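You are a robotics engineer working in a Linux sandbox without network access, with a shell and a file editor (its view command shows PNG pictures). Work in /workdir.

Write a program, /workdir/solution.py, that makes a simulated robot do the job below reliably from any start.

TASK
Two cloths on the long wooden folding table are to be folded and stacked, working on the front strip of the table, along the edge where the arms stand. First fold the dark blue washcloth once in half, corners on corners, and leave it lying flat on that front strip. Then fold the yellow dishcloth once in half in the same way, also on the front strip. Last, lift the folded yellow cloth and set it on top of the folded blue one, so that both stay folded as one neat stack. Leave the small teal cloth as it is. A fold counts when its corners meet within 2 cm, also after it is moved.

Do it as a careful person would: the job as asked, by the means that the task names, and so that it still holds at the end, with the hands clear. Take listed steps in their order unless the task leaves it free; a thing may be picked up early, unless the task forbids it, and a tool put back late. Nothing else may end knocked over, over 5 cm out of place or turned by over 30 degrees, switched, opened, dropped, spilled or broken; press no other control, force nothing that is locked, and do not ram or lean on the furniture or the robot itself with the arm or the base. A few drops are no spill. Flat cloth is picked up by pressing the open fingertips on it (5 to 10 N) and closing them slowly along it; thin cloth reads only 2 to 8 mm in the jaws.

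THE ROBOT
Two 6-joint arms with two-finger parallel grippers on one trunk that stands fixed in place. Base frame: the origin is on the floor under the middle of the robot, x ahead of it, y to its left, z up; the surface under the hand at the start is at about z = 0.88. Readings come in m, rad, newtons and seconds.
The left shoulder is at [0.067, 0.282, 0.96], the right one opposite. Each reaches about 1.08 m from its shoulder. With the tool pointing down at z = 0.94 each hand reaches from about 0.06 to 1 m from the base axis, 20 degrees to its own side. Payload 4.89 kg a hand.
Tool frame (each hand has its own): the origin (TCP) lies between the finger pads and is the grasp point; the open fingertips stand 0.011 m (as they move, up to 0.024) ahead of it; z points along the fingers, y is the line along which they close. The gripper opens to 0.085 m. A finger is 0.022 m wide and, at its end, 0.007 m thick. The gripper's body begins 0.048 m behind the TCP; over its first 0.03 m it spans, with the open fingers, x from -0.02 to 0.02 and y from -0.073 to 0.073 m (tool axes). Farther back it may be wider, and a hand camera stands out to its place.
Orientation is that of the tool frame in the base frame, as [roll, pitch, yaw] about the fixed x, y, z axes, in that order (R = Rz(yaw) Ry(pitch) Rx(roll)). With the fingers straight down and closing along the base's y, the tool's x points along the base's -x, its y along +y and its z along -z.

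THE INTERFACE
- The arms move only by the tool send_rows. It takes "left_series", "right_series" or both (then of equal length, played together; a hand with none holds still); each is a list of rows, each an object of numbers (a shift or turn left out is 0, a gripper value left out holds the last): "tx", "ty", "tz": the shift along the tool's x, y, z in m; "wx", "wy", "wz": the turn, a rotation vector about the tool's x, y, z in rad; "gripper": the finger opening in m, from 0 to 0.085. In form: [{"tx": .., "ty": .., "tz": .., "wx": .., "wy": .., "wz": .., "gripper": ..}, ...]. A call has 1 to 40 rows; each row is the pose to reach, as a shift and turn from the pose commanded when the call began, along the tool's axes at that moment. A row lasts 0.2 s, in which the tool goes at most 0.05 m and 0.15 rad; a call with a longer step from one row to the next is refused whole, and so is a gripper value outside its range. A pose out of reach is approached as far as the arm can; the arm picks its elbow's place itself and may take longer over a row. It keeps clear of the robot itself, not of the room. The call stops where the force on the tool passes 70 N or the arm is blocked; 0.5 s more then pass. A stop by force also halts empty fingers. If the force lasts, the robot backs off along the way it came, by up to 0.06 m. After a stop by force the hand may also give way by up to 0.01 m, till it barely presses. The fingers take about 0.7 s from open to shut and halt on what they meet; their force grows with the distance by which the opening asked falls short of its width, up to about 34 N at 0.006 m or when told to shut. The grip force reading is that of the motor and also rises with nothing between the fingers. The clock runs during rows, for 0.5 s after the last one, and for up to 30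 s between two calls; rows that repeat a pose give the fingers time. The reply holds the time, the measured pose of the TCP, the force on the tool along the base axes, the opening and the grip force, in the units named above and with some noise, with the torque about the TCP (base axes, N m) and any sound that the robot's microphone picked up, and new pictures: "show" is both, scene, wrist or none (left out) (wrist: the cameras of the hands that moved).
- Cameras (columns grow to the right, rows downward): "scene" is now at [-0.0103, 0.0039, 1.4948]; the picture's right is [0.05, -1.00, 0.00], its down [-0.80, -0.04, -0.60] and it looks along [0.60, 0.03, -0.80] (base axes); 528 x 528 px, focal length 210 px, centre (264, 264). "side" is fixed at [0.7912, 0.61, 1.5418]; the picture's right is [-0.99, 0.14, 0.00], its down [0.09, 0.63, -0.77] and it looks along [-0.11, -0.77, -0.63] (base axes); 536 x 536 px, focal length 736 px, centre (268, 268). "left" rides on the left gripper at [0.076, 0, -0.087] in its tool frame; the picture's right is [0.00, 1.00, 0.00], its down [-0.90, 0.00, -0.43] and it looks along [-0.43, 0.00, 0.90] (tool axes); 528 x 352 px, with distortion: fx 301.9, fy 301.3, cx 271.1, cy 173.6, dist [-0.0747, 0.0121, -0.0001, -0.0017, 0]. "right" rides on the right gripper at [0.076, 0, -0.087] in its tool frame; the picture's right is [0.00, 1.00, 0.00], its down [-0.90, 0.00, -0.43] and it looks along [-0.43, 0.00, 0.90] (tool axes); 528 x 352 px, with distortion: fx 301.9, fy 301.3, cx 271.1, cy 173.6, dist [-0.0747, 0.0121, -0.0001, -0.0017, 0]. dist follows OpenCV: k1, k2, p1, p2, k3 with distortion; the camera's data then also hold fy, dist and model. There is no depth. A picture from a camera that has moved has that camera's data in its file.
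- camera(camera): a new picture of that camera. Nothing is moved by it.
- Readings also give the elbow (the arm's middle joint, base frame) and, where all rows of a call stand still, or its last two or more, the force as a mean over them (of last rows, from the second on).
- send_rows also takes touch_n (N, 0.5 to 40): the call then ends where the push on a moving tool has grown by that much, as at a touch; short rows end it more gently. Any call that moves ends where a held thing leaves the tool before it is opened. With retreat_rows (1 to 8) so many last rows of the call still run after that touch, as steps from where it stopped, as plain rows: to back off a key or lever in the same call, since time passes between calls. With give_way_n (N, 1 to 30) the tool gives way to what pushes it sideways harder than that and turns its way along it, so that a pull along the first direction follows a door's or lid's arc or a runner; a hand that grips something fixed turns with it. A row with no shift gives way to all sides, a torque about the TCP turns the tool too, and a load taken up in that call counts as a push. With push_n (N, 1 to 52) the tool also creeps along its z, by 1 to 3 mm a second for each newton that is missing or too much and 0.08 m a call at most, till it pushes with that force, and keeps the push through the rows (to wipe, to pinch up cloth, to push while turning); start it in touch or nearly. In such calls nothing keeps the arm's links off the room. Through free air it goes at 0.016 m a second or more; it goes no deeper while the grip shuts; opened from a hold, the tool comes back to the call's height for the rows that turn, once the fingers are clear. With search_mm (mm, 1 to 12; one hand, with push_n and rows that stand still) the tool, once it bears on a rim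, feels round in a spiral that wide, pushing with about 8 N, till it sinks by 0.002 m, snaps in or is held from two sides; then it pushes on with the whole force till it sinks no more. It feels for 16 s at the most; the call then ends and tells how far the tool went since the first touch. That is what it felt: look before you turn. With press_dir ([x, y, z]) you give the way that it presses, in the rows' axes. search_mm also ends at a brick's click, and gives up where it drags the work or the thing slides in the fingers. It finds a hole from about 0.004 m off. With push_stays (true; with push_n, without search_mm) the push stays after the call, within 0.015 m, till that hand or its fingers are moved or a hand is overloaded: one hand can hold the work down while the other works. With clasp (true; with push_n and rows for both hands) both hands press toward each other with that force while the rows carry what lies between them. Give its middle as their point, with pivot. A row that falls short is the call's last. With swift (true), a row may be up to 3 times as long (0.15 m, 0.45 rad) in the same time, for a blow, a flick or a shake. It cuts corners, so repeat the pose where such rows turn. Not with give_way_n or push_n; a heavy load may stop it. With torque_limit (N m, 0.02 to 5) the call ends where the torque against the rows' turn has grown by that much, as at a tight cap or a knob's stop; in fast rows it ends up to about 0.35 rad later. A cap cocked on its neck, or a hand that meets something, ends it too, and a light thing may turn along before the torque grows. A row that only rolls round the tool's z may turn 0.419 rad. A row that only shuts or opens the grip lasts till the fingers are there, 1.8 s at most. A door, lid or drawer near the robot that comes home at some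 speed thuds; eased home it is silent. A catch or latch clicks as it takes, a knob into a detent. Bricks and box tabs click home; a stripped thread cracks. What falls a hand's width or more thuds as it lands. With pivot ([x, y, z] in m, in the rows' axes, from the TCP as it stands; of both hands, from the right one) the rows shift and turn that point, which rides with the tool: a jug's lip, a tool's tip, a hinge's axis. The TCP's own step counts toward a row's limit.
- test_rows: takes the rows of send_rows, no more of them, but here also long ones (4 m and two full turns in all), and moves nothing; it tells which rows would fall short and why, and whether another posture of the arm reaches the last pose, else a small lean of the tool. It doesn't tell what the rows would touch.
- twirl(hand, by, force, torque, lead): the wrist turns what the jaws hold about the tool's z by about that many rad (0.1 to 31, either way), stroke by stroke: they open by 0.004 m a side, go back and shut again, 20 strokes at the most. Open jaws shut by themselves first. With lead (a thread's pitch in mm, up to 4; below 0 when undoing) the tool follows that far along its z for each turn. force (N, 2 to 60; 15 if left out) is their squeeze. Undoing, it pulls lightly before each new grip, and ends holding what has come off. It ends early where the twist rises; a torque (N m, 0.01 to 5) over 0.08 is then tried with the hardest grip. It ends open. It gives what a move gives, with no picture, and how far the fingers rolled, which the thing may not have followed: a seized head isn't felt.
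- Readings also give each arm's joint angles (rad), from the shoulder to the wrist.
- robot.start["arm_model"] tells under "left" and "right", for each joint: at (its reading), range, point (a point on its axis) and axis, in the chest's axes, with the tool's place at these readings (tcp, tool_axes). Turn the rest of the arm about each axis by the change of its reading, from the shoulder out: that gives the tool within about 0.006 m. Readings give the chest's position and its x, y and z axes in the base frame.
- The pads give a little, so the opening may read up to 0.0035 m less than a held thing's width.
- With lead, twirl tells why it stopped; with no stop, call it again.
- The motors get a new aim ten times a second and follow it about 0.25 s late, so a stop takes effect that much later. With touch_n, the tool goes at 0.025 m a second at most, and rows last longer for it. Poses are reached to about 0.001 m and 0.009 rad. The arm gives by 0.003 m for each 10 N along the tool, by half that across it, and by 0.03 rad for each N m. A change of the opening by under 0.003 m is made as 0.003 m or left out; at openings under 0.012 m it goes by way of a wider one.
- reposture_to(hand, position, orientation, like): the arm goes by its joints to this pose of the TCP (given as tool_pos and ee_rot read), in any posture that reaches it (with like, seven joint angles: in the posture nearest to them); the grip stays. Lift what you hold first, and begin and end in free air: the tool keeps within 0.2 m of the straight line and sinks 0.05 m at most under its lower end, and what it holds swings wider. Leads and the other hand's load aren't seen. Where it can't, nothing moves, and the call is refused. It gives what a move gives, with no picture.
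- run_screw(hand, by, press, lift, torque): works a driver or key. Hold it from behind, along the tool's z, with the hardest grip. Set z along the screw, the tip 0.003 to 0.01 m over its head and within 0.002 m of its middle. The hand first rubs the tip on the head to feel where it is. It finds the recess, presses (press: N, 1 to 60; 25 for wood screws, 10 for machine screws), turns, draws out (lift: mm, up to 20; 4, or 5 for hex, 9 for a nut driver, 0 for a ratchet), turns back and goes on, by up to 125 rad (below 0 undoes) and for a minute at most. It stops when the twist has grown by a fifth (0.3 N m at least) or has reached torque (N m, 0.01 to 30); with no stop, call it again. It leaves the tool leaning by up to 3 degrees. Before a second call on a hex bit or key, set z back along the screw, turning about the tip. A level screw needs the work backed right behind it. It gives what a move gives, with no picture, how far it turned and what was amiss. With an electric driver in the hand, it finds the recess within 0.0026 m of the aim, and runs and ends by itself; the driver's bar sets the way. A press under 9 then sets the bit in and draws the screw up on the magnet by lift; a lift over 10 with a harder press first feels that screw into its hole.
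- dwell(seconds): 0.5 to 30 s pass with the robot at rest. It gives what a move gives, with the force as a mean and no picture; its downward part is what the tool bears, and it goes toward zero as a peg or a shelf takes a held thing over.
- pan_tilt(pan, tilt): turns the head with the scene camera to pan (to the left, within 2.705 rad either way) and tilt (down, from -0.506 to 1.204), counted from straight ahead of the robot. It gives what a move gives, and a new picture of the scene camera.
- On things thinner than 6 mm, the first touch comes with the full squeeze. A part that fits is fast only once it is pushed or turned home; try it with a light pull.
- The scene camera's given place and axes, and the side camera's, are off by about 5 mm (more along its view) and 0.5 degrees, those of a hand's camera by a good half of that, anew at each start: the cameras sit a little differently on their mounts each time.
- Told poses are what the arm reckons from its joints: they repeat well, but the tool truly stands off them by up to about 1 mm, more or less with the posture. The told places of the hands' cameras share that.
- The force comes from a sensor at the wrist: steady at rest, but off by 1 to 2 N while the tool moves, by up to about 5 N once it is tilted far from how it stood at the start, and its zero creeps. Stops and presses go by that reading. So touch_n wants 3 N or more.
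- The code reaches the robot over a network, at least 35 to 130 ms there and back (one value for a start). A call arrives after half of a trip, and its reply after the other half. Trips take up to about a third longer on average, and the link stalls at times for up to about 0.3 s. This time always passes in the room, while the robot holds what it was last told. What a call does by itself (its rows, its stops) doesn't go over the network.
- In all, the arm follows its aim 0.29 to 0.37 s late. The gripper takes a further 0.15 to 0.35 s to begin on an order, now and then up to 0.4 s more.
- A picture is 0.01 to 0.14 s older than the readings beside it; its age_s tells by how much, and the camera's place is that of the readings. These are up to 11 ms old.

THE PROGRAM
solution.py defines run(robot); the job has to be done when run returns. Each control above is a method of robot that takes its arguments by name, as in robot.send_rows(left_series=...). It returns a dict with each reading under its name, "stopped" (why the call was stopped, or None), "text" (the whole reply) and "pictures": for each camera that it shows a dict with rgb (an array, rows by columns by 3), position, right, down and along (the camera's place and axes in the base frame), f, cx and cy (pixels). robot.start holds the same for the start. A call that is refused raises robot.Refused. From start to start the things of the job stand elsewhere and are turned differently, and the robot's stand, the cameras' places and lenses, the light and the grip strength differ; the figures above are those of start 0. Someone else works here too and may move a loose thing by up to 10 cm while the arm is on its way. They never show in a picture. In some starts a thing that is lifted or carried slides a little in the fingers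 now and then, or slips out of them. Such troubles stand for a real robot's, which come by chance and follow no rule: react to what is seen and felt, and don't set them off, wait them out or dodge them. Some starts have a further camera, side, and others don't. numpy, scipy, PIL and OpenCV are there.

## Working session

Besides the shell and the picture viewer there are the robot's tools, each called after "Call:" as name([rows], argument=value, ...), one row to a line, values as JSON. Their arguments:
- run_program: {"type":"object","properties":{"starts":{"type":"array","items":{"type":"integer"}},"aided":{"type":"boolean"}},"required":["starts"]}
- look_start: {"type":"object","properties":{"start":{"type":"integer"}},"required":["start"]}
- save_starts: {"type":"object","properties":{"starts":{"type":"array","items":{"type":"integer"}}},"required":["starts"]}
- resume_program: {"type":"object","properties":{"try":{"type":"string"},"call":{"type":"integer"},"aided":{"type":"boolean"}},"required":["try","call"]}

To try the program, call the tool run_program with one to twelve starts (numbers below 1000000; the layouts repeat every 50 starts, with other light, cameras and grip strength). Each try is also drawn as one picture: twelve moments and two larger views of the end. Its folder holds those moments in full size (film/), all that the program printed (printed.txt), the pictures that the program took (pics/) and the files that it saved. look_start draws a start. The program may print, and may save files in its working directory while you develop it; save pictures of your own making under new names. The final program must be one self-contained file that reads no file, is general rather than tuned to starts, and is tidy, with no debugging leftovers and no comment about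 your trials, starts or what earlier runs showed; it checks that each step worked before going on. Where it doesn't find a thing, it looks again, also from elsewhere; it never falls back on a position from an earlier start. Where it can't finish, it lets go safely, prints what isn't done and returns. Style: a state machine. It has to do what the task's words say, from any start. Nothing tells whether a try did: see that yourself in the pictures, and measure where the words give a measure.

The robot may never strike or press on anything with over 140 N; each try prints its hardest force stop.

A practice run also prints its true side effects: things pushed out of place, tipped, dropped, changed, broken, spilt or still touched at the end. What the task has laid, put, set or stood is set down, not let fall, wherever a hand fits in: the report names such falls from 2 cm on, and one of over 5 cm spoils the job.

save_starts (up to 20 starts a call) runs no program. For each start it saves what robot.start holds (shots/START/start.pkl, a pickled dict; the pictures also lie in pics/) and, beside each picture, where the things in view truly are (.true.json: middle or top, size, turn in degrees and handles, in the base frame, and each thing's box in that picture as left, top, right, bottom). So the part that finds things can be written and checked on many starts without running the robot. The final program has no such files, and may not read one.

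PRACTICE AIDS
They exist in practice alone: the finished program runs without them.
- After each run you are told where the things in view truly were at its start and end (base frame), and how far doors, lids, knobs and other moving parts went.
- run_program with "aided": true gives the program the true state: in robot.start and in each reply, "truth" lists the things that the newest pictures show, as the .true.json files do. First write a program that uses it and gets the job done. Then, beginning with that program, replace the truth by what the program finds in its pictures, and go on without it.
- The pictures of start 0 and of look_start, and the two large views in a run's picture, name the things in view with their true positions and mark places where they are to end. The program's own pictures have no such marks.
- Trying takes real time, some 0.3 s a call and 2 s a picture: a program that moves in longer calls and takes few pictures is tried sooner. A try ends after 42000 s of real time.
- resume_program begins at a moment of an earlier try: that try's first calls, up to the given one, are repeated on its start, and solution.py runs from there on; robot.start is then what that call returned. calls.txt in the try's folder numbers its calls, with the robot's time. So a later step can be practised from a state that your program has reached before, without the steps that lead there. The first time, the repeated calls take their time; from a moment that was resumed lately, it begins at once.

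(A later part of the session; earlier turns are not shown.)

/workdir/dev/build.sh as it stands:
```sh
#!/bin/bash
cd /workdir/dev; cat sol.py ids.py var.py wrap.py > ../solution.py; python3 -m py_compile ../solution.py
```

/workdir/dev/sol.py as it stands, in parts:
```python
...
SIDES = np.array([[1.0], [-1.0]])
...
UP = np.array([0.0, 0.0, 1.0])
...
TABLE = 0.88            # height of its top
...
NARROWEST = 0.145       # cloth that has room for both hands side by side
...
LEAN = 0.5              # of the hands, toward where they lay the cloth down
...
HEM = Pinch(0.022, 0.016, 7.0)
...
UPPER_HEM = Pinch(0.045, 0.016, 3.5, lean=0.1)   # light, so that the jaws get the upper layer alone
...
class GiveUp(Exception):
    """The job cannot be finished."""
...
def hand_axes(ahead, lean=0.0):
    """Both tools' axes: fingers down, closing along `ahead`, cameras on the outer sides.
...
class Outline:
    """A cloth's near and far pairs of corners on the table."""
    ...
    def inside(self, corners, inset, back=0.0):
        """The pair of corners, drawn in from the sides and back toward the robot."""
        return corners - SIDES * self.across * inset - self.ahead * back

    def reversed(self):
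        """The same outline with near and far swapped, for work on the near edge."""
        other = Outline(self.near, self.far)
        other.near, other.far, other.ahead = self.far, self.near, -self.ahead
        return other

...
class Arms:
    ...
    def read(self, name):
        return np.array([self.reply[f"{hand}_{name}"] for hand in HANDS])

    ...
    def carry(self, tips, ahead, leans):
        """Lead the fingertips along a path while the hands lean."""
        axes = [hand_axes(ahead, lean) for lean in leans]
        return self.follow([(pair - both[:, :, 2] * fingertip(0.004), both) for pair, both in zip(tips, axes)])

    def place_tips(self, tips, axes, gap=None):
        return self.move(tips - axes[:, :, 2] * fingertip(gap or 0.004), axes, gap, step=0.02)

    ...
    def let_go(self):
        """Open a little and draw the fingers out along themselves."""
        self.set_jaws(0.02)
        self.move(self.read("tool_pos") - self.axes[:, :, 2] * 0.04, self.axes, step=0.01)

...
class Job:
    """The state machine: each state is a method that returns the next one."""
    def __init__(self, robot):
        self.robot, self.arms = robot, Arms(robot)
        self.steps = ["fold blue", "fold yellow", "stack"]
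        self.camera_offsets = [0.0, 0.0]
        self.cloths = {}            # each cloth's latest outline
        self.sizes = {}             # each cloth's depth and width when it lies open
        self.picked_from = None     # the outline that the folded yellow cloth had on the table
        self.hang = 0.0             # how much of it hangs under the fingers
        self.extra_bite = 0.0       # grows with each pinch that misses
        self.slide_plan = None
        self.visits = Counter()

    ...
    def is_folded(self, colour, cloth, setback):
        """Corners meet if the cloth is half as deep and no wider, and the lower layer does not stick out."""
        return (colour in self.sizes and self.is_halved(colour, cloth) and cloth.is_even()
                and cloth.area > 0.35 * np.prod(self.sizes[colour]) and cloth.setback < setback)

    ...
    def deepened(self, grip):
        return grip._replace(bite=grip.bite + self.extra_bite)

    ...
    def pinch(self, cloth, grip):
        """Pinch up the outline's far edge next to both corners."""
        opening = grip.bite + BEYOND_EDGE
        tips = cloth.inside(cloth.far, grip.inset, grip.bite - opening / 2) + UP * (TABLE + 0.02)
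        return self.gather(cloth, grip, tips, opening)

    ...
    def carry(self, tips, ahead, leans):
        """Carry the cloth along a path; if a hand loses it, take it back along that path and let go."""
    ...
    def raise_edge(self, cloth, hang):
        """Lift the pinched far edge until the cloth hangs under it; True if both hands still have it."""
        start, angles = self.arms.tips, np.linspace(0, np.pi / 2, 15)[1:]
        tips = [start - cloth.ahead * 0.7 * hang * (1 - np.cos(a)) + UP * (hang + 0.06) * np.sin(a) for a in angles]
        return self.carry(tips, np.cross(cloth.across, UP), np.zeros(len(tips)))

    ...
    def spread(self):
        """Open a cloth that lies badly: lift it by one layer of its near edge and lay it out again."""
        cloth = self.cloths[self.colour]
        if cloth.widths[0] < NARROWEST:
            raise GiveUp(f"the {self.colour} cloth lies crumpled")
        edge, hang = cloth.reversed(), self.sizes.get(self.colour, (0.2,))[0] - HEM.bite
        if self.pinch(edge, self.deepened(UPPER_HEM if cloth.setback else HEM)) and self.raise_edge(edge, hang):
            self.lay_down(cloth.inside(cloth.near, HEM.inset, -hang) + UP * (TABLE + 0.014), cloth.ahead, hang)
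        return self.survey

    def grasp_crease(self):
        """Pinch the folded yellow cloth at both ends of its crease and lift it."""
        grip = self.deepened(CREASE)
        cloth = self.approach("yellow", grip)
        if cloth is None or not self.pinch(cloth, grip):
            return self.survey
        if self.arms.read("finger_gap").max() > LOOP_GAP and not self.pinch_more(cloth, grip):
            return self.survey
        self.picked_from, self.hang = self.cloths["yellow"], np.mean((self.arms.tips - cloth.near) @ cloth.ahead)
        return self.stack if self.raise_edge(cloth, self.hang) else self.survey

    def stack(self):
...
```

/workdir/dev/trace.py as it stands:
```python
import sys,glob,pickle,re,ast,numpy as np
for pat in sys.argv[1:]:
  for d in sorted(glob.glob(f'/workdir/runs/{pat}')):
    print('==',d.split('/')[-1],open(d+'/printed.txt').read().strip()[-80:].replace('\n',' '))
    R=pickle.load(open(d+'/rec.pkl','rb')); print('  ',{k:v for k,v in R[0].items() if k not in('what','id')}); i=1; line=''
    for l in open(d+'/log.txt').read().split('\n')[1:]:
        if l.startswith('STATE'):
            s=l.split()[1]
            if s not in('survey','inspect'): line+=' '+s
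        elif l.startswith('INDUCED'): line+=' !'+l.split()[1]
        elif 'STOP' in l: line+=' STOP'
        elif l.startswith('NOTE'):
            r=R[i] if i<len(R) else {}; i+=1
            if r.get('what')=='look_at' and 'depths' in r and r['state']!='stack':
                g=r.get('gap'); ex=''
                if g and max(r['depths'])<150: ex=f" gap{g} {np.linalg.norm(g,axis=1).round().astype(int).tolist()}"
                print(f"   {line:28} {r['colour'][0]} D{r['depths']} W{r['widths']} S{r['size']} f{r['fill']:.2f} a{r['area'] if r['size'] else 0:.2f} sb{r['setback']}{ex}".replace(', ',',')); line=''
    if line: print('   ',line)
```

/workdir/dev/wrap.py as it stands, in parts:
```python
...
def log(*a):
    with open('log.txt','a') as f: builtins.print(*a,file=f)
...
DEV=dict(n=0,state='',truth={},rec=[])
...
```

View /tmp/m.png

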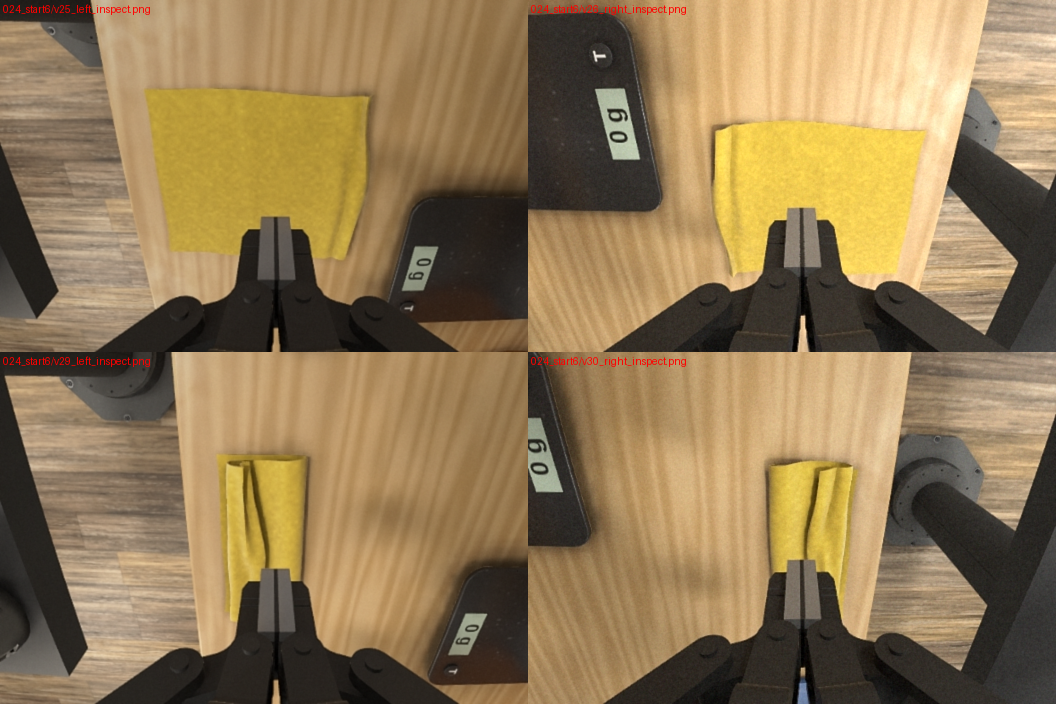

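```bash
cd /workdir; for d in runs/018_start*; do echo $d $(cat $d/printed.txt | cut -c1-200); done; python3 dev/trace.py '018_start[0-9]' '017_start[0-5]' | grep -A3 -E "spread.* y D\[1[6-9]" | grep -E "^    fold" | cut -c1-140; grep -n "STATE spread" -A12 runs/018_start2/log.txt | tail -14 | cut -c1-220; grep -n "def raise_edge" -A22 runs/018_start2/solution.py
```

```text
runs/018_start0 Not done: stack (too many tries at 'grasp_crease').
runs/018_start1
runs/018_start2 Not done: fold yellow, stack (row 1 steps farther than a row can; nothing moved).
runs/018_start3 Not done: fold yellow, stack (row 1 steps farther than a row can; nothing moved).
runs/018_start4
runs/018_start5 Not done: fold yellow, stack (row 1 steps farther than a row can; nothing moved).
runs/018_start6
runs/018_start7 Not done: fold yellow, stack (row 1 steps farther than a row can; nothing moved).
runs/018_start8 Not done: stack (too many tries at 'check_stack').
runs/018_start9
    fold                        y D[84,74] W[160,167] S[195,165] f0.91 a0.43 sb0 gap[[9,2,-1],[1,4,-5]] [9,6]
    fold                        y D[85,82] W[169,174] S[195,168] f0.94 a0.45 sb0 gap[[13,-4,-17],[13,-2,-11]] [22,17]
    fold                        y D[89,86] W[169,175] S[190,168] f0.91 a0.49 sb0 gap[[-2,-1,-3],[-9,-6,-11]] [4,15]
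    fold                        y D[90,87] W[161,170] S[195,164] f0.91 a0.48 sb11 gap[[8,3,-13],[-4,-2,-5]] [16,7]
    fold                        y D[92,90] W[168,177] S[195,174] f0.92 a0.48 sb0 gap[[9,2,-10],[10,0,-14]] [14,17]
    fold                        y D[88,88] W[164,175] S[195,168] f0.90 a0.48 sb0 gap[[4,0,-13],[6,-1,-1]] [14,6]
--
74:STATE spread ['fold yellow']
75-   [110.5] move [556, -114, 918] Fz=0.6 g=66.9 gf=0.0 | [529, -247, 917] Fz=0.6 g=67.5 gf=0.0 
76-   [112.2] push [557, -114, 911] Fz=0.8 g=66.9 gf=0.0 | [528, -247, 911] Fz=0.3 g=67.5 gf=0.1 
77-   [113.9] push [556, -114, 906] Fz=0.5 g=66.9 gf=0.0 | [528, -247, 906] Fz=0.4 g=67.5 gf=0.1 
78-   [115.5] push [556, -114, 902] Fz=2.3 g=66.9 gf=0.0 | [528, -247, 902] Fz=3.5 g=68.1 gf=0.7 
79-   [118.0] push [582, -119, 906] Fz=10.0 g=15.6 gf=1.4 | [553, -251, 906] Fz=8.9 g=13.5 gf=2.4 
80-   [120.2] push [586, -120, 908] Fz=4.1 g=2.7 gf=36.0 | [559, -252, 908] Fz=3.2 g=3.3 gf=36.0 
81-   [123.3] move [665, -133, 1125] Fz=0.5 g=2.7 gf=35.8 | [650, -269, 1133] Fz=-0.3 g=3.3 gf=35.7 
82-   [124.4] move [683, -135, 1125] Fz=0.7 g=2.7 gf=35.7 | [684, -273, 1132] Fz=-0.3 g=3.3 gf=35.4 
83-   [127.3] move [683, -135, 930] Fz=0.8 g=2.7 gf=36.0 | [684, -273, 930] Fz=0.6 g=3.3 gf=35.6 
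84-   [129.0] move [682, -134, 929] Fz=0.6 g=19.5 gf=0.0 | [684, -274, 930] Fz=0.5 g=20.1 gf=0.0 
85-   [130.7] move [680, -134, 969] Fz=-0.1 g=19.5 gf=0.1 | [679, -273, 969] Fz=-0.4 g=20.1 gf=0.1 
86-   [131.6] move [680, -134, 989] Fz=0.0 g=19.5 gf=0.1 | [679, -273, 989] Fz=-0.1 g=20.1 gf=0.0 
526:    def raise_edge(self, cloth, hang):
527-        """Lift the pinched far edge until the cloth hangs under it; True if both hands still have it."""
528-        start, angles = self.arms.tips, np.linspace(0, np.pi / 2, 15)[1:]
529-        tips = [start - cloth.ahead * 0.7 * hang * (1 - np.cos(a)) + UP * (hang + 0.06) * np.sin(a) for a in angles]
530-        return self.carry(tips, np.cross(cloth.across, UP), np.zeros(len(tips)))
531-
532-    def lay_down(self, end, way, ahead, hang):
533-        """Trail a hanging cloth down along `way`, so that it lies flat behind the fingertips at `end`."""
534-        top, lean = hang + 0.03, LEAN * np.sign(way @ ahead)
535-        shares = np.linspace(0, 1, 19)
536-        tips = [end - way * (top + 0.02) * (1 - s) + UP * top * max(0.0, 1 - s / 0.92) for s in shares]
537-        self.arms.place_tips(tips[0] + UP * 0.01, hand_axes(ahead, 0.7 * lean))
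538-        self.arms.carry(tips, ahead, lean * (0.7 + 0.3 * shares))
539-        self.arms.let_go()
540-
541-    def lay_folded(self, place, height):
542-        """Lay the yellow cloth, which hangs by its crease, on the middle of an outline."""
543-        depth = self.picked_from.depths.mean()
544-        hang = depth - self.deepened(CREASE).bite + 0.005
545-        end = place.centre + SIDES * place.across * self.arms.half_span + place.ahead * (hang - depth / 2 + 0.005)
546-        self.lay_down(end + UP * height, place.ahead, place.ahead, hang)
547-        self.cloths["yellow"] = self.picked_from.moved(place.centre - self.picked_from.centre,
548-                                                       heading(place.ahead) - heading(self.picked_from.ahead))
```

```bash
cd /workdir/dev; cp sol.py sol_024.py; python3 - <<'E'
s=open('sol.py').read()
def rep(a,b):
    global s
    assert s.count(a)==1,a
    s=s.replace(a,b)
rep('''        """Open a cloth that lies badly: lift it by one layer of its near edge and lay it out again."""
        cloth = self.cloths[self.colour]
        if cloth.widths[0] < NARROWEST:
            raise GiveUp(f"the {self.colour} cloth lies crumpled")
        edge, hang = cloth.reversed(), self.sizes.get(self.colour, (0.2,))[0] - HEM.bite
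        if self.pinch(edge, self.deepened(UPPER_HEM if cloth.setback else HEM)) and self.raise_edge(edge, hang):
            self.lay_down(cloth.inside(cloth.near, HEM.inset, -hang) + UP * (TABLE + 0.014), cloth.ahead, hang)
        return self.survey
''','''        """Open a cloth that lies badly: lift it by one layer of its near edge and lay it out again.

        That edge ends near again, so that the next fold takes the far one, which has no kink.
        """
        cloth = self.cloths[self.colour]
        if cloth.widths[0] < NARROWEST:
            raise GiveUp(f"the {self.colour} cloth lies crumpled")
        if not self.pinch(cloth.reversed(), self.deepened(UPPER_HEM if cloth.setback else HEM)):
            return self.survey
        self.folded.discard(self.colour)
        hang = self.sizes.get(self.colour, (0.2,))[0] - HEM.bite
        end = cloth.inside(cloth.near, HEM.inset) + UP * (TABLE + 0.014)
        top = end + (cloth.ahead + UP) * hang
        if self.lift(top, cloth.ahead, -LEAN):
            self.arms.carry(np.linspace(top, end, 18), cloth.ahead, np.full(18, -LEAN))
            self.arms.let_go()
        return self.survey
''')
rep('''    def raise_edge(self, cloth, hang):
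        """Lift the pinched far edge until the cloth hangs under it; True if both hands still have it."""
        start, angles = self.arms.tips, np.linspace(0, np.pi / 2, 15)[1:]
        tips = [start - cloth.ahead * 0.7 * hang * (1 - np.cos(a)) + UP * (hang + 0.06) * np.sin(a) for a in angles]
        return self.carry(tips, np.cross(cloth.across, UP), np.zeros(len(tips)))

    def lay_down(self, end, ahead, hang):
        """Trail a hanging cloth down along `ahead`, so that it lies flat behind the fingertips at `end`."""
        top, shares = hang + 0.03, np.linspace(0, 1, 19)
        tips = [end - ahead * (top + 0.02) * (1 - s) + UP * top * max(0.0, 1 - s / 0.92) for s in shares]
        leans = LEAN * (0.7 + 0.3 * shares)
        self.arms.place_tips(tips[0] + UP * 0.01, hand_axes(ahead, leans[0]))
        self.arms.carry(tips, ahead, leans)
        self.arms.let_go()

    def lay_folded(self, place, height):
        """Lay the yellow cloth, which hangs by its crease, on the middle of an outline."""
        beyond_middle = self.hang - self.picked_from.depths.mean() / 2 + 0.007
        end = place.centre + SIDES * place.across * self.arms.half_span + place.ahead * beyond_middle
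        self.lay_down(end + UP * height, place.ahead, self.hang + 0.002)
''','''    def lift(self, top, ahead, lean=0.0):
        """Peel the pinched cloth off the table in an arc, up to `top`; True if both hands still have it."""
        start, shares = self.arms.tips, np.linspace(0, 1, 15)[1:]
        tips = [start + (top - start) * [1 - np.cos(a), 1 - np.cos(a), np.sin(a)] for a in shares * np.pi / 2]
        return self.carry(tips, ahead, lean * shares)

    def lay_folded(self, place, height):
        """Trail the yellow cloth, which hangs by its crease, down onto the middle of an outline."""
        beyond_middle = self.hang - self.picked_from.depths.mean() / 2 + 0.007
        end = place.centre + SIDES * place.across * self.arms.half_span + place.ahead * beyond_middle + UP * height
        top, shares = self.hang + 0.032, np.linspace(0, 1, 19)
        tips = [end - place.ahead * (top + 0.02) * (1 - s) + UP * top * max(0.0, 1 - s / 0.92) for s in shares]
        leans = LEAN * (0.7 + 0.3 * shares)
        self.arms.place_tips(tips[0] + UP * 0.01, hand_axes(place.ahead, leans[0]))
        self.arms.carry(tips, place.ahead, leans)
        self.arms.let_go()
''')
rep('''        return self.stack if self.raise_edge(cloth, self.hang) else self.survey
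''','''        top = self.arms.tips - cloth.ahead * 0.7 * self.hang + UP * (self.hang + 0.06)
        return self.stack if self.lift(top, cloth.ahead) else self.survey
''')
rep('''        self.arms.let_go()
        self.cloths[self.colour] = Outline(cloth.near, (cloth.near + cloth.far) / 2)
''','''        self.arms.let_go()
        self.folded.add(self.colour)
        self.cloths[self.colour] = Outline(cloth.near, (cloth.near + cloth.far) / 2)
''')
rep('''        return (colour in self.sizes and self.is_halved''','''        return (colour in self.folded and self.is_halved''')
rep('''        self.picked_from = None     #''','''        self.folded = set()         # the cloths whose far corners have been laid on the near ones
        self.picked_from = None     #''')
open('sol.py','w').write(s)
E
cat > var.py <<'E'
def once(key):
    if key in DEV: return False
    DEV[key]=1; log('INDUCED',key); return True
def induce(how,colours):
    appr0=Job.approach
    def appr(self,colour,grip):
        r=appr0(self,colour,grip)
        if colour in colours and r is not None and DEV['state']=='fold' and once('short'+colour): r=Outline(r.near+np.array([how]).T*r.ahead,r.far)
        return r
    Job.approach=appr
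V=[(0.03,0.025),(-0.025,-0.025),(0.045,0.012),(0.02,0.02),(0.012,0.04)]
def pick(k,robot):
    how=V[k%len(V)]; induce(how,('blue','yellow') if k%2 else ('yellow',)); return dict(HOW=how)
E
bash build.sh
```

```text
(no output)
```

Call:
run_program(starts=[0,1,2,5,6,7], aided=true)

```text
start 0: the program ran to its end; ended at 197 s after 126 calls; force stops 0; side effects: none; picture: runs/025_start0/film.png
truly, at the start (base frame, m): blue washcloth middle [0.528, 0.038, 0.883], its own corners [[0.421, 0.135, 0.883], [0.429, -0.063, 0.883], [0.628, -0.055, 0.884], [0.62, 0.142, 0.884]], 100% lying open; folding table front top [0.495, 0.04, 0.88], turned -90.0 degrees; yellow dishcloth middle [0.528, -0.262, 0.881], its own corners [[0.434, -0.168, 0.881], [0.421, -0.336, 0.881], [0.617, -0.352, 0.883], [0.631, -0.185, 0.881]], 100% lying open; sponge middle [0.625, 0.37, 0.896]; stain brush middle [0.625, 0.24, 0.897], turned -80.0 degrees; kitchen scale tare button middle [0.664, -0.385, 0.899], slid to -0.0 (shut 0.0, open 0.002); dosing cup middle [0.735, 0.41, 0.91], turned -90.0 degrees; kitchen scale middle [0.75, -0.33, 0.889], turned -90.0 degrees; brass door key middle [0.785, 0.245, 0.881], turned -70.0 degrees; sock drawer middle [0.597, -0.18, 0.75], slid to -0.0 (shut 0.0, open 0.336); teal baby washcloth middle [0.699, 0.577, 0.883], its own corners [[0.627, 0.649, 0.884], [0.629, 0.511, 0.883], [0.766, 0.508, 0.885], [0.765, 0.646, 0.883]], 100% lying open; stain kit drawer middle [0.597, 0.26, 0.75], slid to 0.0 (shut 0.0, open 0.336); detergent pump middle [1.017, 0.34, 1.046], slid to -0.0 (shut 0.0, open 0.018); clothes peg leg middle [0.933, -0.233, 0.889], turned to -0.0 degrees (shut 0.0, open 22.0); clothes peg middle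 [0.935, -0.222, 0.889], turned 0.0 degrees; clothes peg middle [0.935, -0.256, 0.889], turned 0.0 degrees
truly, at the end (base frame, m): blue washcloth middle [0.472, 0.037, 0.886], its own corners [[0.424, 0.135, 0.883], [0.432, -0.062, 0.883], [0.425, -0.06, 0.895], [0.422, 0.137, 0.895]], 55% lying open; folding table front top [0.495, 0.04, 0.88], turned -90.0 degrees; yellow dishcloth middle [0.475, 0.041, 0.899], its own corners [[0.427, 0.124, 0.902], [0.446, -0.029, 0.915], [0.451, -0.041, 0.898], [0.448, 0.124, 0.899]], 43% lying open; stain brush middle [0.625, 0.24, 0.897], turned -80.0 degrees; sponge middle [0.625, 0.37, 0.896]; kitchen scale tare button middle [0.664, -0.385, 0.899], slid to -0.0 (shut 0.0, open 0.002); kitchen scale middle [0.75, -0.33, 0.889], turned -90.0 degrees; dosing cup middle [0.735, 0.41, 0.91], turned -90.0 degrees; sock drawer middle [0.597, -0.18, 0.75], slid to -0.0 (shut 0.0, open 0.336); stain kit drawer middle [0.597, 0.26, 0.75], slid to 0.0 (shut 0.0, open 0.336)
truly, parts that move: kitchen scale tare button slides from 0 (shut) to 2 (open) mm: -0 at the start, -0 to -0 on the way, -0 at the end; sock drawer slides from 0 (shut) to 336 (open) mm: -0 at the start, -0 to -0 on the way, -0 at the end; stain kit drawer slides from 0 (shut) to 336 (open) mm: 0 at the start, 0 to 0 on the way, 0 at the end; detergent pump slides from 0 (shut) to 18 (open) mm: -0 at the start, -0 to -0 on the way, -0 at the end; clothes peg leg turns from 0 (shut) to 22 (open) degrees: -0 at the start, -0 to -0 on the way, -0 at the end; clothes peg leg turns from 0 (shut) to 22 (open) degrees: -0 at the start, -0 to -0 on the way, -0 at the end; clothes peg leg turns from 0 (shut) to 22 (open) degrees: -0 at the start, -0 to -0 on the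 way, -0 at the end; spare pacs drawer slides from 0 (shut) to 336 (open) mm: 0 at the start, 0 to 0 on the way, 0 at the end

start 1: the program ran to its end; ended at 326 s after 195 calls; force stops 0; side effects: none; picture: runs/025_start1/film.png
truly, at the start (base frame, m): blue washcloth middle [0.578, 0.088, 0.883], its own corners [[0.471, 0.185, 0.883], [0.479, -0.013, 0.883], [0.678, -0.005, 0.884], [0.67, 0.192, 0.884]], 100% lying open; folding table front top [0.545, 0.09, 0.88], turned -90.0 degrees; yellow dishcloth middle [0.578, -0.212, 0.881], its own corners [[0.484, -0.118, 0.881], [0.471, -0.286, 0.881], [0.667, -0.302, 0.883], [0.681, -0.135, 0.881]], 100% lying open; sponge middle [0.586, 0.42, 0.896]; dosing cup middle [0.696, 0.46, 0.91], turned -90.0 degrees; stain brush middle [0.586, 0.29, 0.897], turned -80.0 degrees; kitchen scale tare button middle [0.714, -0.335, 0.899], slid to -0.0 (shut 0.0, open 0.002); brass door key middle [0.835, 0.295, 0.881], turned -70.0 degrees; kitchen scale middle [0.8, -0.28, 0.889], turned -90.0 degrees; teal baby washcloth middle [0.749, 0.627, 0.883], its own corners [[0.677, 0.699, 0.884], [0.679, 0.561, 0.883], [0.816, 0.558, 0.885], [0.815, 0.696, 0.883]], 100% lying open; sock drawer middle [0.647, -0.13, 0.75], slid to -0.0 (shut 0.0, open 0.336); stain kit drawer middle [0.647, 0.31, 0.75], slid to 0.0 (shut 0.0, open 0.336)
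truly, at the end (base frame, m): blue washcloth middle [0.492, 0.077, 0.887], its own corners [[0.442, 0.177, 0.89], [0.439, -0.017, 0.901], [0.441, -0.011, 0.885], [0.466, 0.183, 0.884]], 54% lying open; folding table front top [0.545, 0.09, 0.88], turned -90.0 degrees; yellow dishcloth middle [0.468, -0.186, 0.887], its own corners [[0.445, -0.102, 0.902], [0.432, -0.258, 0.881], [0.437, -0.262, 0.887], [0.45, -0.1, 0.885]], 41% lying open; stain brush middle [0.586, 0.29, 0.897], turned -80.0 degrees; kitchen scale tare button middle [0.714, -0.335, 0.899], slid to -0.0 (shut 0.0, open 0.002); sponge middle [0.586, 0.42, 0.896]; kitchen scale middle [0.8, -0.28, 0.889], turned -90.0 degrees; dosing cup middle [0.696, 0.46, 0.91], turned -90.0 degrees; brass door key middle [0.835, 0.295, 0.881], turned -70.0 degrees; stain kit drawer middle [0.647, 0.31, 0.75], slid to 0.0 (shut 0.0, open 0.336); sock drawer middle [0.647, -0.13, 0.75], slid to -0.0 (shut 0.0, open 0.336)
truly, parts that move: kitchen scale tare button slides from 0 (shut) to 2 (open) mm: -0 at the start, -0 to -0 on the way, -0 at the end; sock drawer slides from 0 (shut) to 336 (open) mm: -0 at the start, -0 to -0 on the way, -0 at the end; stain kit drawer slides from 0 (shut) to 336 (open) mm: 0 at the start, 0 to 0 on the way, 0 at the end; clothes peg leg turns from 0 (shut) to 22 (open) degrees: -0 at the start, -0 to -0 on the way, -0 at the end; clothes peg leg turns from 0 (shut) to 22 (open) degrees: -0 at the start, -0 to -0 on the way, -0 at the end; spare pacs drawer slides from 0 (shut) to 336 (open) mm: 0 at the start, 0 to 0 on the way, 0 at the end; clothes peg leg turns from 0 (shut) to 22 (open) degrees: -0 at the start, -0 to -0 on the way, -0 at the end; clothes peg leg turns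 from 0 (shut) to 22 (open) degrees: -0 at the start, -0 to -0 on the way, -0 at the end
Not done: fold yellow, stack (too many tries at 'spread').

start 2: the program ran to its end; ended at 261 s after 161 calls; force stops 0; side effects: none; picture: runs/025_start2/film.png
truly, at the start (base frame, m): blue washcloth middle [0.628, 0.088, 0.883], its own corners [[0.521, 0.185, 0.883], [0.529, -0.013, 0.883], [0.728, -0.005, 0.884], [0.72, 0.192, 0.884]], 100% lying open; folding table front top [0.595, 0.09, 0.88], turned -90.0 degrees; yellow dishcloth middle [0.628, -0.212, 0.881], its own corners [[0.534, -0.118, 0.881], [0.521, -0.286, 0.881], [0.717, -0.302, 0.883], [0.731, -0.135, 0.881]], 100% lying open; kitchen scale tare button middle [0.764, -0.335, 0.899], slid to -0.0 (shut 0.0, open 0.002); kitchen scale middle [0.85, -0.28, 0.889], turned -90.0 degrees; stain brush middle [0.625, 0.29, 0.897], turned -80.0 degrees; sponge middle [0.625, 0.42, 0.896]; dosing cup middle [0.735, 0.46, 0.91], turned -90.0 degrees; sock drawer middle [0.697, -0.13, 0.75], slid to -0.0 (shut 0.0, open 0.336); hand crank washer lid middle [0.941, -0.57, 1.056], turned to -0.0 degrees (shut 0.0, open 105.0); hand washer crank middle [0.95, -0.585, 1.001], turned to -0.0 degrees (shut 0.0, open 360.0); clothes peg leg middle [1.033, -0.251, 0.889], turned to -0.0 degrees (shut 0.0, open 22.0); clothes peg middle [1.035, -0.24, 0.889], turned 0.0 degrees; hand crank washer middle [0.961, -0.57, 0.967], turned -90.0 degrees; clothes peg leg middle [1.033, -0.217, 0.889], turned to -0.0 degrees (shut 0.0, open 22.0); clothes peg middle [1.035, -0.206, 0.889], turned 0.0 degrees
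truly, at the end (base frame, m): blue washcloth middle [0.574, 0.086, 0.887], its own corners [[0.523, 0.184, 0.883], [0.532, -0.013, 0.883], [0.532, -0.012, 0.896], [0.522, 0.183, 0.89]], 54% lying open; folding table front top [0.595, 0.09, 0.88], turned -90.0 degrees; yellow dishcloth middle [0.544, -0.202, 0.884], its own corners [[0.518, -0.117, 0.889], [0.505, -0.282, 0.896], [0.506, -0.279, 0.887], [0.512, -0.116, 0.888]], 48% lying open; stain brush middle [0.625, 0.29, 0.897], turned -80.0 degrees; sponge middle [0.625, 0.42, 0.896]; kitchen scale tare button middle [0.764, -0.335, 0.899], slid to -0.0 (shut 0.0, open 0.002); dosing cup middle [0.735, 0.46, 0.91], turned -90.0 degrees; kitchen scale middle [0.85, -0.28, 0.889], turned -90.0 degrees; stain kit drawer middle [0.697, 0.31, 0.75], slid to 0.0 (shut 0.0, open 0.336); sock drawer middle [0.697, -0.13, 0.75], slid to -0.0 (shut 0.0, open 0.336); brass door key middle [0.885, 0.295, 0.881], turned -70.0 degrees
truly, parts that move: kitchen scale tare button slides from 0 (shut) to 2 (open) mm: -0 at the start, -0 to -0 on the way, -0 at the end; sock drawer slides from 0 (shut) to 336 (open) mm: -0 at the start, -0 to -0 on the way, -0 at the end; hand crank washer lid turns from 0 (shut) to 105 (open) degrees: -0 at the start, -0 to -0 on the way, -0 at the end; hand washer crank turns from 0 (shut) to 360 (open) degrees: -0 at the start, -0 to -0 on the way, -0 at the end; clothes peg leg turns from 0 (shut) to 22 (open) degrees: -0 at the start, -0 to -0 on the way, -0 at the end; clothes peg leg turns from 0 (shut) to 22 (open) degrees: -0 at the start, -0 to -0 on the way, -0 at the end; stain kit drawer slides from 0 (shut) to 336 (open) mm: 0 at the start, 0 to 0 on the way, 0 at the end; clothes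 peg leg turns from 0 (shut) to 22 (open) degrees: -0 at the start, -0 to -0 on the way, -0 at the end
Not done: fold yellow, stack (too many tries at 'spread').

start 5: the program ran to its end; ended at 236 s after 147 calls; force stops 0; side effects: none; picture: runs/025_start5/film.png
truly, at the start (base frame, m): blue washcloth middle [0.578, 0.038, 0.883], its own corners [[0.471, 0.135, 0.883], [0.479, -0.063, 0.883], [0.678, -0.055, 0.884], [0.67, 0.142, 0.884]], 100% lying open; folding table front top [0.545, 0.04, 0.88], turned -90.0 degrees; yellow dishcloth middle [0.578, -0.262, 0.881], its own corners [[0.484, -0.168, 0.881], [0.471, -0.336, 0.881], [0.667, -0.352, 0.883], [0.681, -0.185, 0.881]], 100% lying open; stain brush middle [0.672, 0.24, 0.897], turned -80.0 degrees; sponge middle [0.672, 0.37, 0.896]; brass door key middle [0.835, 0.245, 0.881], turned -70.0 degrees; dosing cup middle [0.782, 0.41, 0.91], turned -90.0 degrees; stain kit drawer middle [0.647, 0.26, 0.75], slid to 0.0 (shut 0.0, open 0.336); kitchen scale tare button middle [0.714, -0.385, 0.899], slid to -0.0 (shut 0.0, open 0.002); sock drawer middle [0.647, -0.18, 0.75], slid to -0.0 (shut 0.0, open 0.336); kitchen scale middle [0.8, -0.33, 0.889], turned -90.0 degrees; laundry soap bar middle [1.0, 0.07, 0.898], turned -90.0 degrees; softener pump middle [1.067, 0.19, 1.046], slid to -0.0 (shut 0.0, open 0.018); soap dish middle [1.0, 0.07, 0.886], turned -90.0 degrees; teal baby washcloth middle [0.749, 0.577, 0.883], its own corners [[0.677, 0.649, 0.884], [0.679, 0.511, 0.883], [0.816, 0.508, 0.885], [0.815, 0.646, 0.883]], 100% lying open; detergent pump middle [1.067, 0.34, 1.046], slid to -0.0 (shut 0.0, open 0.018)
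truly, at the end (base frame, m): blue washcloth middle [0.489, 0.037, 0.886], its own corners [[0.44, 0.135, 0.895], [0.437, -0.059, 0.894], [0.444, -0.057, 0.885], [0.452, 0.139, 0.884]], 53% lying open; folding table front top [0.545, 0.04, 0.88], turned -90.0 degrees; yellow dishcloth middle [0.474, 0.039, 0.895], its own corners [[0.44, 0.12, 0.906], [0.449, -0.045, 0.904], [0.429, -0.037, 0.896], [0.431, 0.125, 0.898]], 47% lying open; stain brush middle [0.672, 0.24, 0.897], turned -80.0 degrees; sponge middle [0.672, 0.37, 0.896]; kitchen scale tare button middle [0.714, -0.385, 0.899], slid to -0.0 (shut 0.0, open 0.002); kitchen scale middle [0.8, -0.33, 0.889], turned -90.0 degrees; dosing cup middle [0.782, 0.41, 0.91], turned -90.0 degrees; brass door key middle [0.835, 0.245, 0.881], turned -70.0 degrees; stain kit drawer middle [0.647, 0.26, 0.75], slid to 0.0 (shut 0.0, open 0.336); sock drawer middle [0.647, -0.18, 0.75], slid to -0.0 (shut 0.0, open 0.336)
truly, parts that move: stain kit drawer slides from 0 (shut) to 336 (open) mm: 0 at the start, 0 to 0 on the way, 0 at the end; kitchen scale tare button slides from 0 (shut) to 2 (open) mm: -0 at the start, -0 to -0 on the way, -0 at the end; sock drawer slides from 0 (shut) to 336 (open) mm: -0 at the start, -0 to -0 on the way, -0 at the end; softener pump slides from 0 (shut) to 18 (open) mm: -0 at the start, -0 to -0 on the way, -0 at the end; detergent pump slides from 0 (shut) to 18 (open) mm: -0 at the start, -0 to -0 on the way, -0 at the end; clothes peg leg turns from 0 (shut) to 22 (open) degrees: -0 at the start, -0 to -0 on the way, -0 at the end; clothes peg leg turns from 0 (shut) to 22 (open) degrees: -0 at the start, -0 to -0 on the way, -0 at the end; clothes peg leg turns from 0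 (shut) to 22 (open) degrees: -0 at the start, -0 to -0 on the way, -0 at the end

start 6: the program ran to its end; ended at 187 s after 116 calls; force stops 0; side effects: none; picture: runs/025_start6/film.png
truly, at the start (base frame, m): blue washcloth middle [0.578, 0.038, 0.883], its own corners [[0.471, 0.135, 0.883], [0.479, -0.063, 0.883], [0.678, -0.055, 0.884], [0.67, 0.142, 0.884]], 100% lying open; folding table front top [0.545, 0.04, 0.88], turned -90.0 degrees; yellow dishcloth middle [0.578, -0.262, 0.881], its own corners [[0.484, -0.168, 0.881], [0.471, -0.336, 0.881], [0.667, -0.352, 0.883], [0.681, -0.185, 0.881]], 100% lying open; stain brush middle [0.609, 0.24, 0.897], turned -80.0 degrees; sponge middle [0.609, 0.37, 0.896]; kitchen scale tare button middle [0.714, -0.385, 0.899], slid to -0.0 (shut 0.0, open 0.002); dosing cup middle [0.719, 0.41, 0.91], turned -90.0 degrees; kitchen scale middle [0.8, -0.33, 0.889], turned -90.0 degrees; sock drawer middle [0.647, -0.18, 0.75], slid to -0.0 (shut 0.0, open 0.336); brass door key middle [0.835, 0.245, 0.881], turned -70.0 degrees; stain kit drawer middle [0.647, 0.26, 0.75], slid to 0.0 (shut 0.0, open 0.336)
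truly, at the end (base frame, m): blue washcloth middle [0.524, 0.035, 0.886], its own corners [[0.474, 0.135, 0.883], [0.48, -0.063, 0.883], [0.481, -0.063, 0.895], [0.476, 0.133, 0.891]], 54% lying open; folding table front top [0.545, 0.04, 0.88], turned -90.0 degrees; yellow dishcloth middle [0.529, 0.039, 0.899], its own corners [[0.481, 0.125, 0.899], [0.486, -0.039, 0.894], [0.514, -0.043, 0.9], [0.495, 0.12, 0.898]], 42% lying open; stain brush middle [0.609, 0.24, 0.897], turned -80.0 degrees; sponge middle [0.609, 0.37, 0.896]; kitchen scale tare button middle [0.714, -0.385, 0.899], slid to -0.0 (shut 0.0, open 0.002); dosing cup middle [0.719, 0.41, 0.91], turned -90.0 degrees; kitchen scale middle [0.8, -0.33, 0.889], turned -90.0 degrees; brass door key middle [0.835, 0.245, 0.881], turned -70.0 degrees; stain kit drawer middle [0.647, 0.26, 0.75], slid to 0.0 (shut 0.0, open 0.336); sock drawer middle [0.647, -0.18, 0.75], slid to -0.0 (shut 0.0, open 0.336)
truly, parts that move: kitchen scale tare button slides from 0 (shut) to 2 (open) mm: -0 at the start, -0 to -0 on the way, -0 at the end; sock drawer slides from 0 (shut) to 336 (open) mm: -0 at the start, -0 to -0 on the way, -0 at the end; stain kit drawer slides from 0 (shut) to 336 (open) mm: 0 at the start, 0 to 0 on the way, 0 at the end; clothes peg leg turns from 0 (shut) to 22 (open) degrees: -0 at the start, -0 to -0 on the way, -0 at the end; clothes peg leg turns from 0 (shut) to 22 (open) degrees: -0 at the start, -0 to -0 on the way, -0 at the end; clothes peg leg turns from 0 (shut) to 22 (open) degrees: -0 at the start, -0 to -0 on the way, -0 at the end; spare pacs drawer slides from 0 (shut) to 336 (open) mm: 0 at the start, 0 to 0 on the way, 0 at the end; hand crank washer lid turns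 from 0 (shut) to 105 (open) degrees: -0 at the start, -0 to -0 on the way, -0 at the end

start 7: the program ran to its end; ended at 294 s after 186 calls; force stops 0; side effects: none; picture: runs/025_start7/film.png
truly, at the start (base frame, m): blue washcloth middle [0.628, -0.012, 0.883], its own corners [[0.521, 0.085, 0.883], [0.529, -0.113, 0.883], [0.728, -0.105, 0.884], [0.72, 0.092, 0.884]], 100% lying open; folding table front top [0.595, -0.01, 0.88], turned -90.0 degrees; yellow dishcloth middle [0.628, -0.312, 0.881], its own corners [[0.534, -0.218, 0.881], [0.521, -0.386, 0.881], [0.717, -0.402, 0.883], [0.731, -0.235, 0.881]], 100% lying open; kitchen scale tare button middle [0.764, -0.435, 0.899], slid to -0.0 (shut 0.0, open 0.002); kitchen scale middle [0.85, -0.38, 0.889], turned -90.0 degrees; sock drawer middle [0.697, -0.23, 0.75], slid to -0.0 (shut 0.0, open 0.336); stain brush middle [0.812, 0.19, 0.897], turned -80.0 degrees; sponge middle [0.812, 0.32, 0.896]; stain kit drawer middle [0.697, 0.21, 0.75], slid to 0.0 (shut 0.0, open 0.336); brass door key middle [0.885, 0.195, 0.881], turned -70.0 degrees
truly, at the end (base frame, m): blue washcloth middle [0.54, -0.015, 0.887], its own corners [[0.488, 0.082, 0.898], [0.494, -0.112, 0.894], [0.5, -0.111, 0.887], [0.497, 0.085, 0.884]], 52% lying open; folding table front top [0.595, -0.01, 0.88], turned -90.0 degrees; yellow dishcloth middle [0.535, -0.013, 0.899], its own corners [[0.496, 0.07, 0.912], [0.498, -0.094, 0.909], [0.516, -0.094, 0.901], [0.501, 0.069, 0.9]], 40% lying open; stain brush middle [0.812, 0.19, 0.897], turned -80.0 degrees; sponge middle [0.812, 0.32, 0.896]; kitchen scale tare button middle [0.764, -0.435, 0.899], slid to -0.0 (shut 0.0, open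 0.002); stain kit drawer middle [0.697, 0.21, 0.75], slid to 0.0 (shut 0.0, open 0.336); sock drawer middle [0.697, -0.23, 0.75], slid to -0.0 (shut 0.0, open 0.336); kitchen scale middle [0.85, -0.38, 0.889], turned -90.0 degrees; brass door key middle [0.885, 0.195, 0.881], turned -70.0 degrees
truly, parts that move: kitchen scale tare button slides from 0 (shut) to 2 (open) mm: -0 at the start, -0 to -0 on the way, -0 at the end; sock drawer slides from 0 (shut) to 336 (open) mm: -0 at the start, -0 to -0 on the way, -0 at the end; stain kit drawer slides from 0 (shut) to 336 (open) mm: 0 at the start, 0 to 0 on the way, 0 at the end; spare pacs drawer slides from 0 (shut) to 336 (open) mm: 0 at the start, 0 to 0 on the way, 0 at the end; clothes peg leg turns from 0 (shut) to 22 (open) degrees: -0 at the start, -0 to -0 on the way, -0 at the end; clothes peg leg turns from 0 (shut) to 22 (open) degrees: -0 at the start, -0 to -0 on the way, -0 at the end; clothes peg leg turns from 0 (shut) to 22 (open) degrees: -0 at the start, -0 to -0 on the way, -0 at the end; clothes peg leg turns from 0 (shut) to 22 (open) degrees: -0 at the start, -0 to -0 on the way, -0 at the end
```

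```bash
cd /workdir; python3 dev/trace.py '025_start*' | cut -c1-130 | grep -v "S0 f"
```

```text
== 025_start0 
   {'HOW': (0.03, 0.025)}
    fold                        b D[99,99] W[190,197] S[196,192] f0.94 a0.53 sb0 gap[[-1,2,12],[-7,2,12]] [12,14]
    fold !shortyellow           y D[102,96] W[165,170] S[195,165] f0.95 a0.53 sb24 gap[[26,0,10],[18,5,11]] [28,22]
    spread slide                y D[186,180] W[162,165] S[195,165] f0.94 a0.98 sb0
    fold                        y D[96,93] W[162,169] S[195,165] f0.93 a0.50 sb0 gap[[12,-2,-7],[1,-12,-16]] [14,20]
    slide                       y D[96,93] W[162,170] S[195,165] f0.93 a0.50 sb11 gap[[12,-2,-8],[-1,-13,-16]] [15,21]
    grasp_crease stack check_stack y D[83,78] W[163,164] S[195,165] f0.93 a0.42 sb0 gap[[21,0,-3],[5,-12,-17]] [21,21]
== 025_start1 Not done: fold yellow, stack (too many tries at 'spread').
   {'HOW': (-0.025, -0.025)}
    fold !shortblue             b D[105,110] W[197,202] S[194,200] f0.93 a0.58 sb0 gap[[-26,-3,2],[-29,0,5]] [26,29]
    spread slide                b D[189,177] W[198,196] S[194,200] f0.92 a0.98 sb0
    fold                        b D[101,98] W[197,200] S[194,200] f0.92 a0.52 sb0 gap[[24,6,-6],[2,6,-16]] [25,17]
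    fold !shortyellow           y D[104,109] W[172,177] S[195,174] f0.90 a0.60 sb0 gap[[-28,4,9],[-31,7,8]] [30,33]
    spread slide                y D[182,187] W[171,174] S[195,174] f0.93 a1.00 sb0
    fold                        y D[96,95] W[169,178] S[195,174] f0.92 a0.50 sb12 gap[[11,3,-8],[18,0,-4]] [14,18]
    spread slide                y D[86,87] W[166,177] S[195,174] f0.88 a0.47 sb10 gap[[10,1,-6],[6,1,-4]] [12,7]
    spread slide                y D[81,84] W[165,179] S[195,174] f0.88 a0.45 sb26 gap[[-5,6,-18],[16,-5,3]] [20,17]
    spread                      y D[76,68] W[168,177] S[195,174] f0.88 a0.40 sb18 gap[[5,2,-17],[5,-4,6]] [18,9]
== 025_start2 Not done: fold yellow, stack (too many tries at 'spread').
   {'HOW': (0.045, 0.012)}
    fold                        b D[96,101] W[195,200] S[195,195] f0.92 a0.53 sb0 gap[[-1,-1,7],[0,1,13]] [7,13]
    fold !shortyellow           y D[94,100] W[169,174] S[194,168] f0.93 a0.53 sb20 gap[[21,-4,10],[21,0,9]] [24,23]
    spread                      y D[163,172] W[166,169] S[194,168] f0.94 a0.90 sb0
    fold                        y D[84,82] W[169,173] S[194,168] f0.94 a0.45 sb11 gap[[0,3,-7],[5,4,-12]] [8,14]
    slide                       y D[86,92] W[166,173] S[194,168] f0.89 a0.49 sb22 gap[[0,4,-3],[-11,3,-3]] [5,12]
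    spread slide                y D[76,85] W[162,172] S[194,168] f0.90 a0.43 sb0 gap[[0,2,-10],[1,4,-11]] [10,12]
    spread                      y D[73,83] W[162,173] S[194,168] f0.89 a0.42 sb0 gap[[3,0,-4],[2,2,-21]] [5,21]
    spread slide                y D[84,92] W[164,172] S[194,168] f0.90 a0.49 sb7 gap[[-6,1,-1],[1,3,-9]] [6,10]
== 025_start5 
   {'HOW': (0.03, 0.025)}
    fold !shortblue             b D[99,98] W[186,191] S[195,188] f0.97 a0.52 sb12 gap[[17,1,8],[15,3,13]] [19,20]
    spread                      b D[194,193] W[185,187] S[195,188] f0.94 a1.02 sb0
    fold                        b D[98,99] W[183,191] S[195,188] f0.95 a0.51 sb0 gap[[9,5,-16],[7,2,-11]] [19,13]
    fold !shortyellow           y D[98,97] W[160,166] S[195,162] f0.96 a0.52 sb20 gap[[21,-1,10],[19,3,10]] [23,22]
    spread                      y D[170,170] W[159,161] S[195,162] f0.95 a0.90 sb0
    fold                        y D[90,87] W[158,167] S[195,162] f0.93 a0.46 sb11 gap[[10,2,-11],[12,6,-18]] [15,22]
    slide                       y D[85,85] W[158,166] S[195,162] f0.90 a0.47 sb0 gap[[1,3,-11],[-9,4,-19]] [11,21]
    grasp_crease stack check_stack y D[80,86] W[158,162] S[195,162] f0.92 a0.45 sb8 gap[[-9,5,-8],[-20,8,-8]] [13,23]
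== 025_start6 
   {'HOW': (-0.025, -0.025)}
    fold                        b D[100,99] W[193,197] S[199,192] f0.92 a0.53 sb0 gap[[2,-2,8],[1,0,13]] [8,13]
    fold !shortyellow           y D[106,108] W[165,170] S[198,165] f0.90 a0.58 sb0 gap[[-26,2,10],[-31,4,7]] [28,32]
    spread slide                y D[192,184] W[164,164] S[198,165] f0.92 a1.00 sb6
    fold                        y D[96,95] W[159,171] S[198,165] f0.92 a0.49 sb0 gap[[13,-4,-4],[19,-7,-6]] [14,21]
                                y D[96,95] W[159,172] S[198,165] f0.93 a0.50 sb0 gap[[13,-4,-4],[19,-7,-6]] [14,21]
    grasp_crease stack check_stack y D[81,82] W[160,167] S[198,165] f0.93 a0.42 sb0 gap[[14,-5,-1],[28,-4,6]] [15,29]
== 025_start7 
   {'HOW': (0.045, 0.012)}
    fold !shortblue             b D[101,101] W[196,200] S[194,197] f0.96 a0.53 sb18 gap[[23,5,8],[19,7,12]] [25,24]
    spread slide                b D[192,191] W[195,196] S[194,197] f0.95 a1.02 sb0
    fold                        b D[98,96] W[194,201] S[194,197] f0.95 a0.51 sb0 gap[[8,3,-15],[6,1,-7]] [17,9]
    fold !shortyellow           y D[97,96] W[170,176] S[194,171] f0.95 a0.52 sb22 gap[[25,2,9],[20,6,9]] [27,23]
    spread                      y D[98,96] W[170,176] S[194,171] f0.96 a0.52 sb22 gap[[24,0,9],[21,3,10]] [26,23]
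    spread slide slide          y D[183,178] W[167,171] S[194,171] f0.93 a0.97 sb12
    fold                        y D[96,95] W[167,175] S[194,171] f0.95 a0.51 sb0 gap[[13,-2,-8],[15,0,-10]] [15,18]
                                y D[95,94] W[166,176] S[194,171] f0.94 a0.51 sb0 gap[[13,-2,-8],[15,0,-10]] [15,18]
    grasp_crease stack check_stack y D[70,73] W[167,174] S[194,171] f0.93 a0.39 sb0 gap[[5,-1,-12],[18,0,-8]] [13,20]
```

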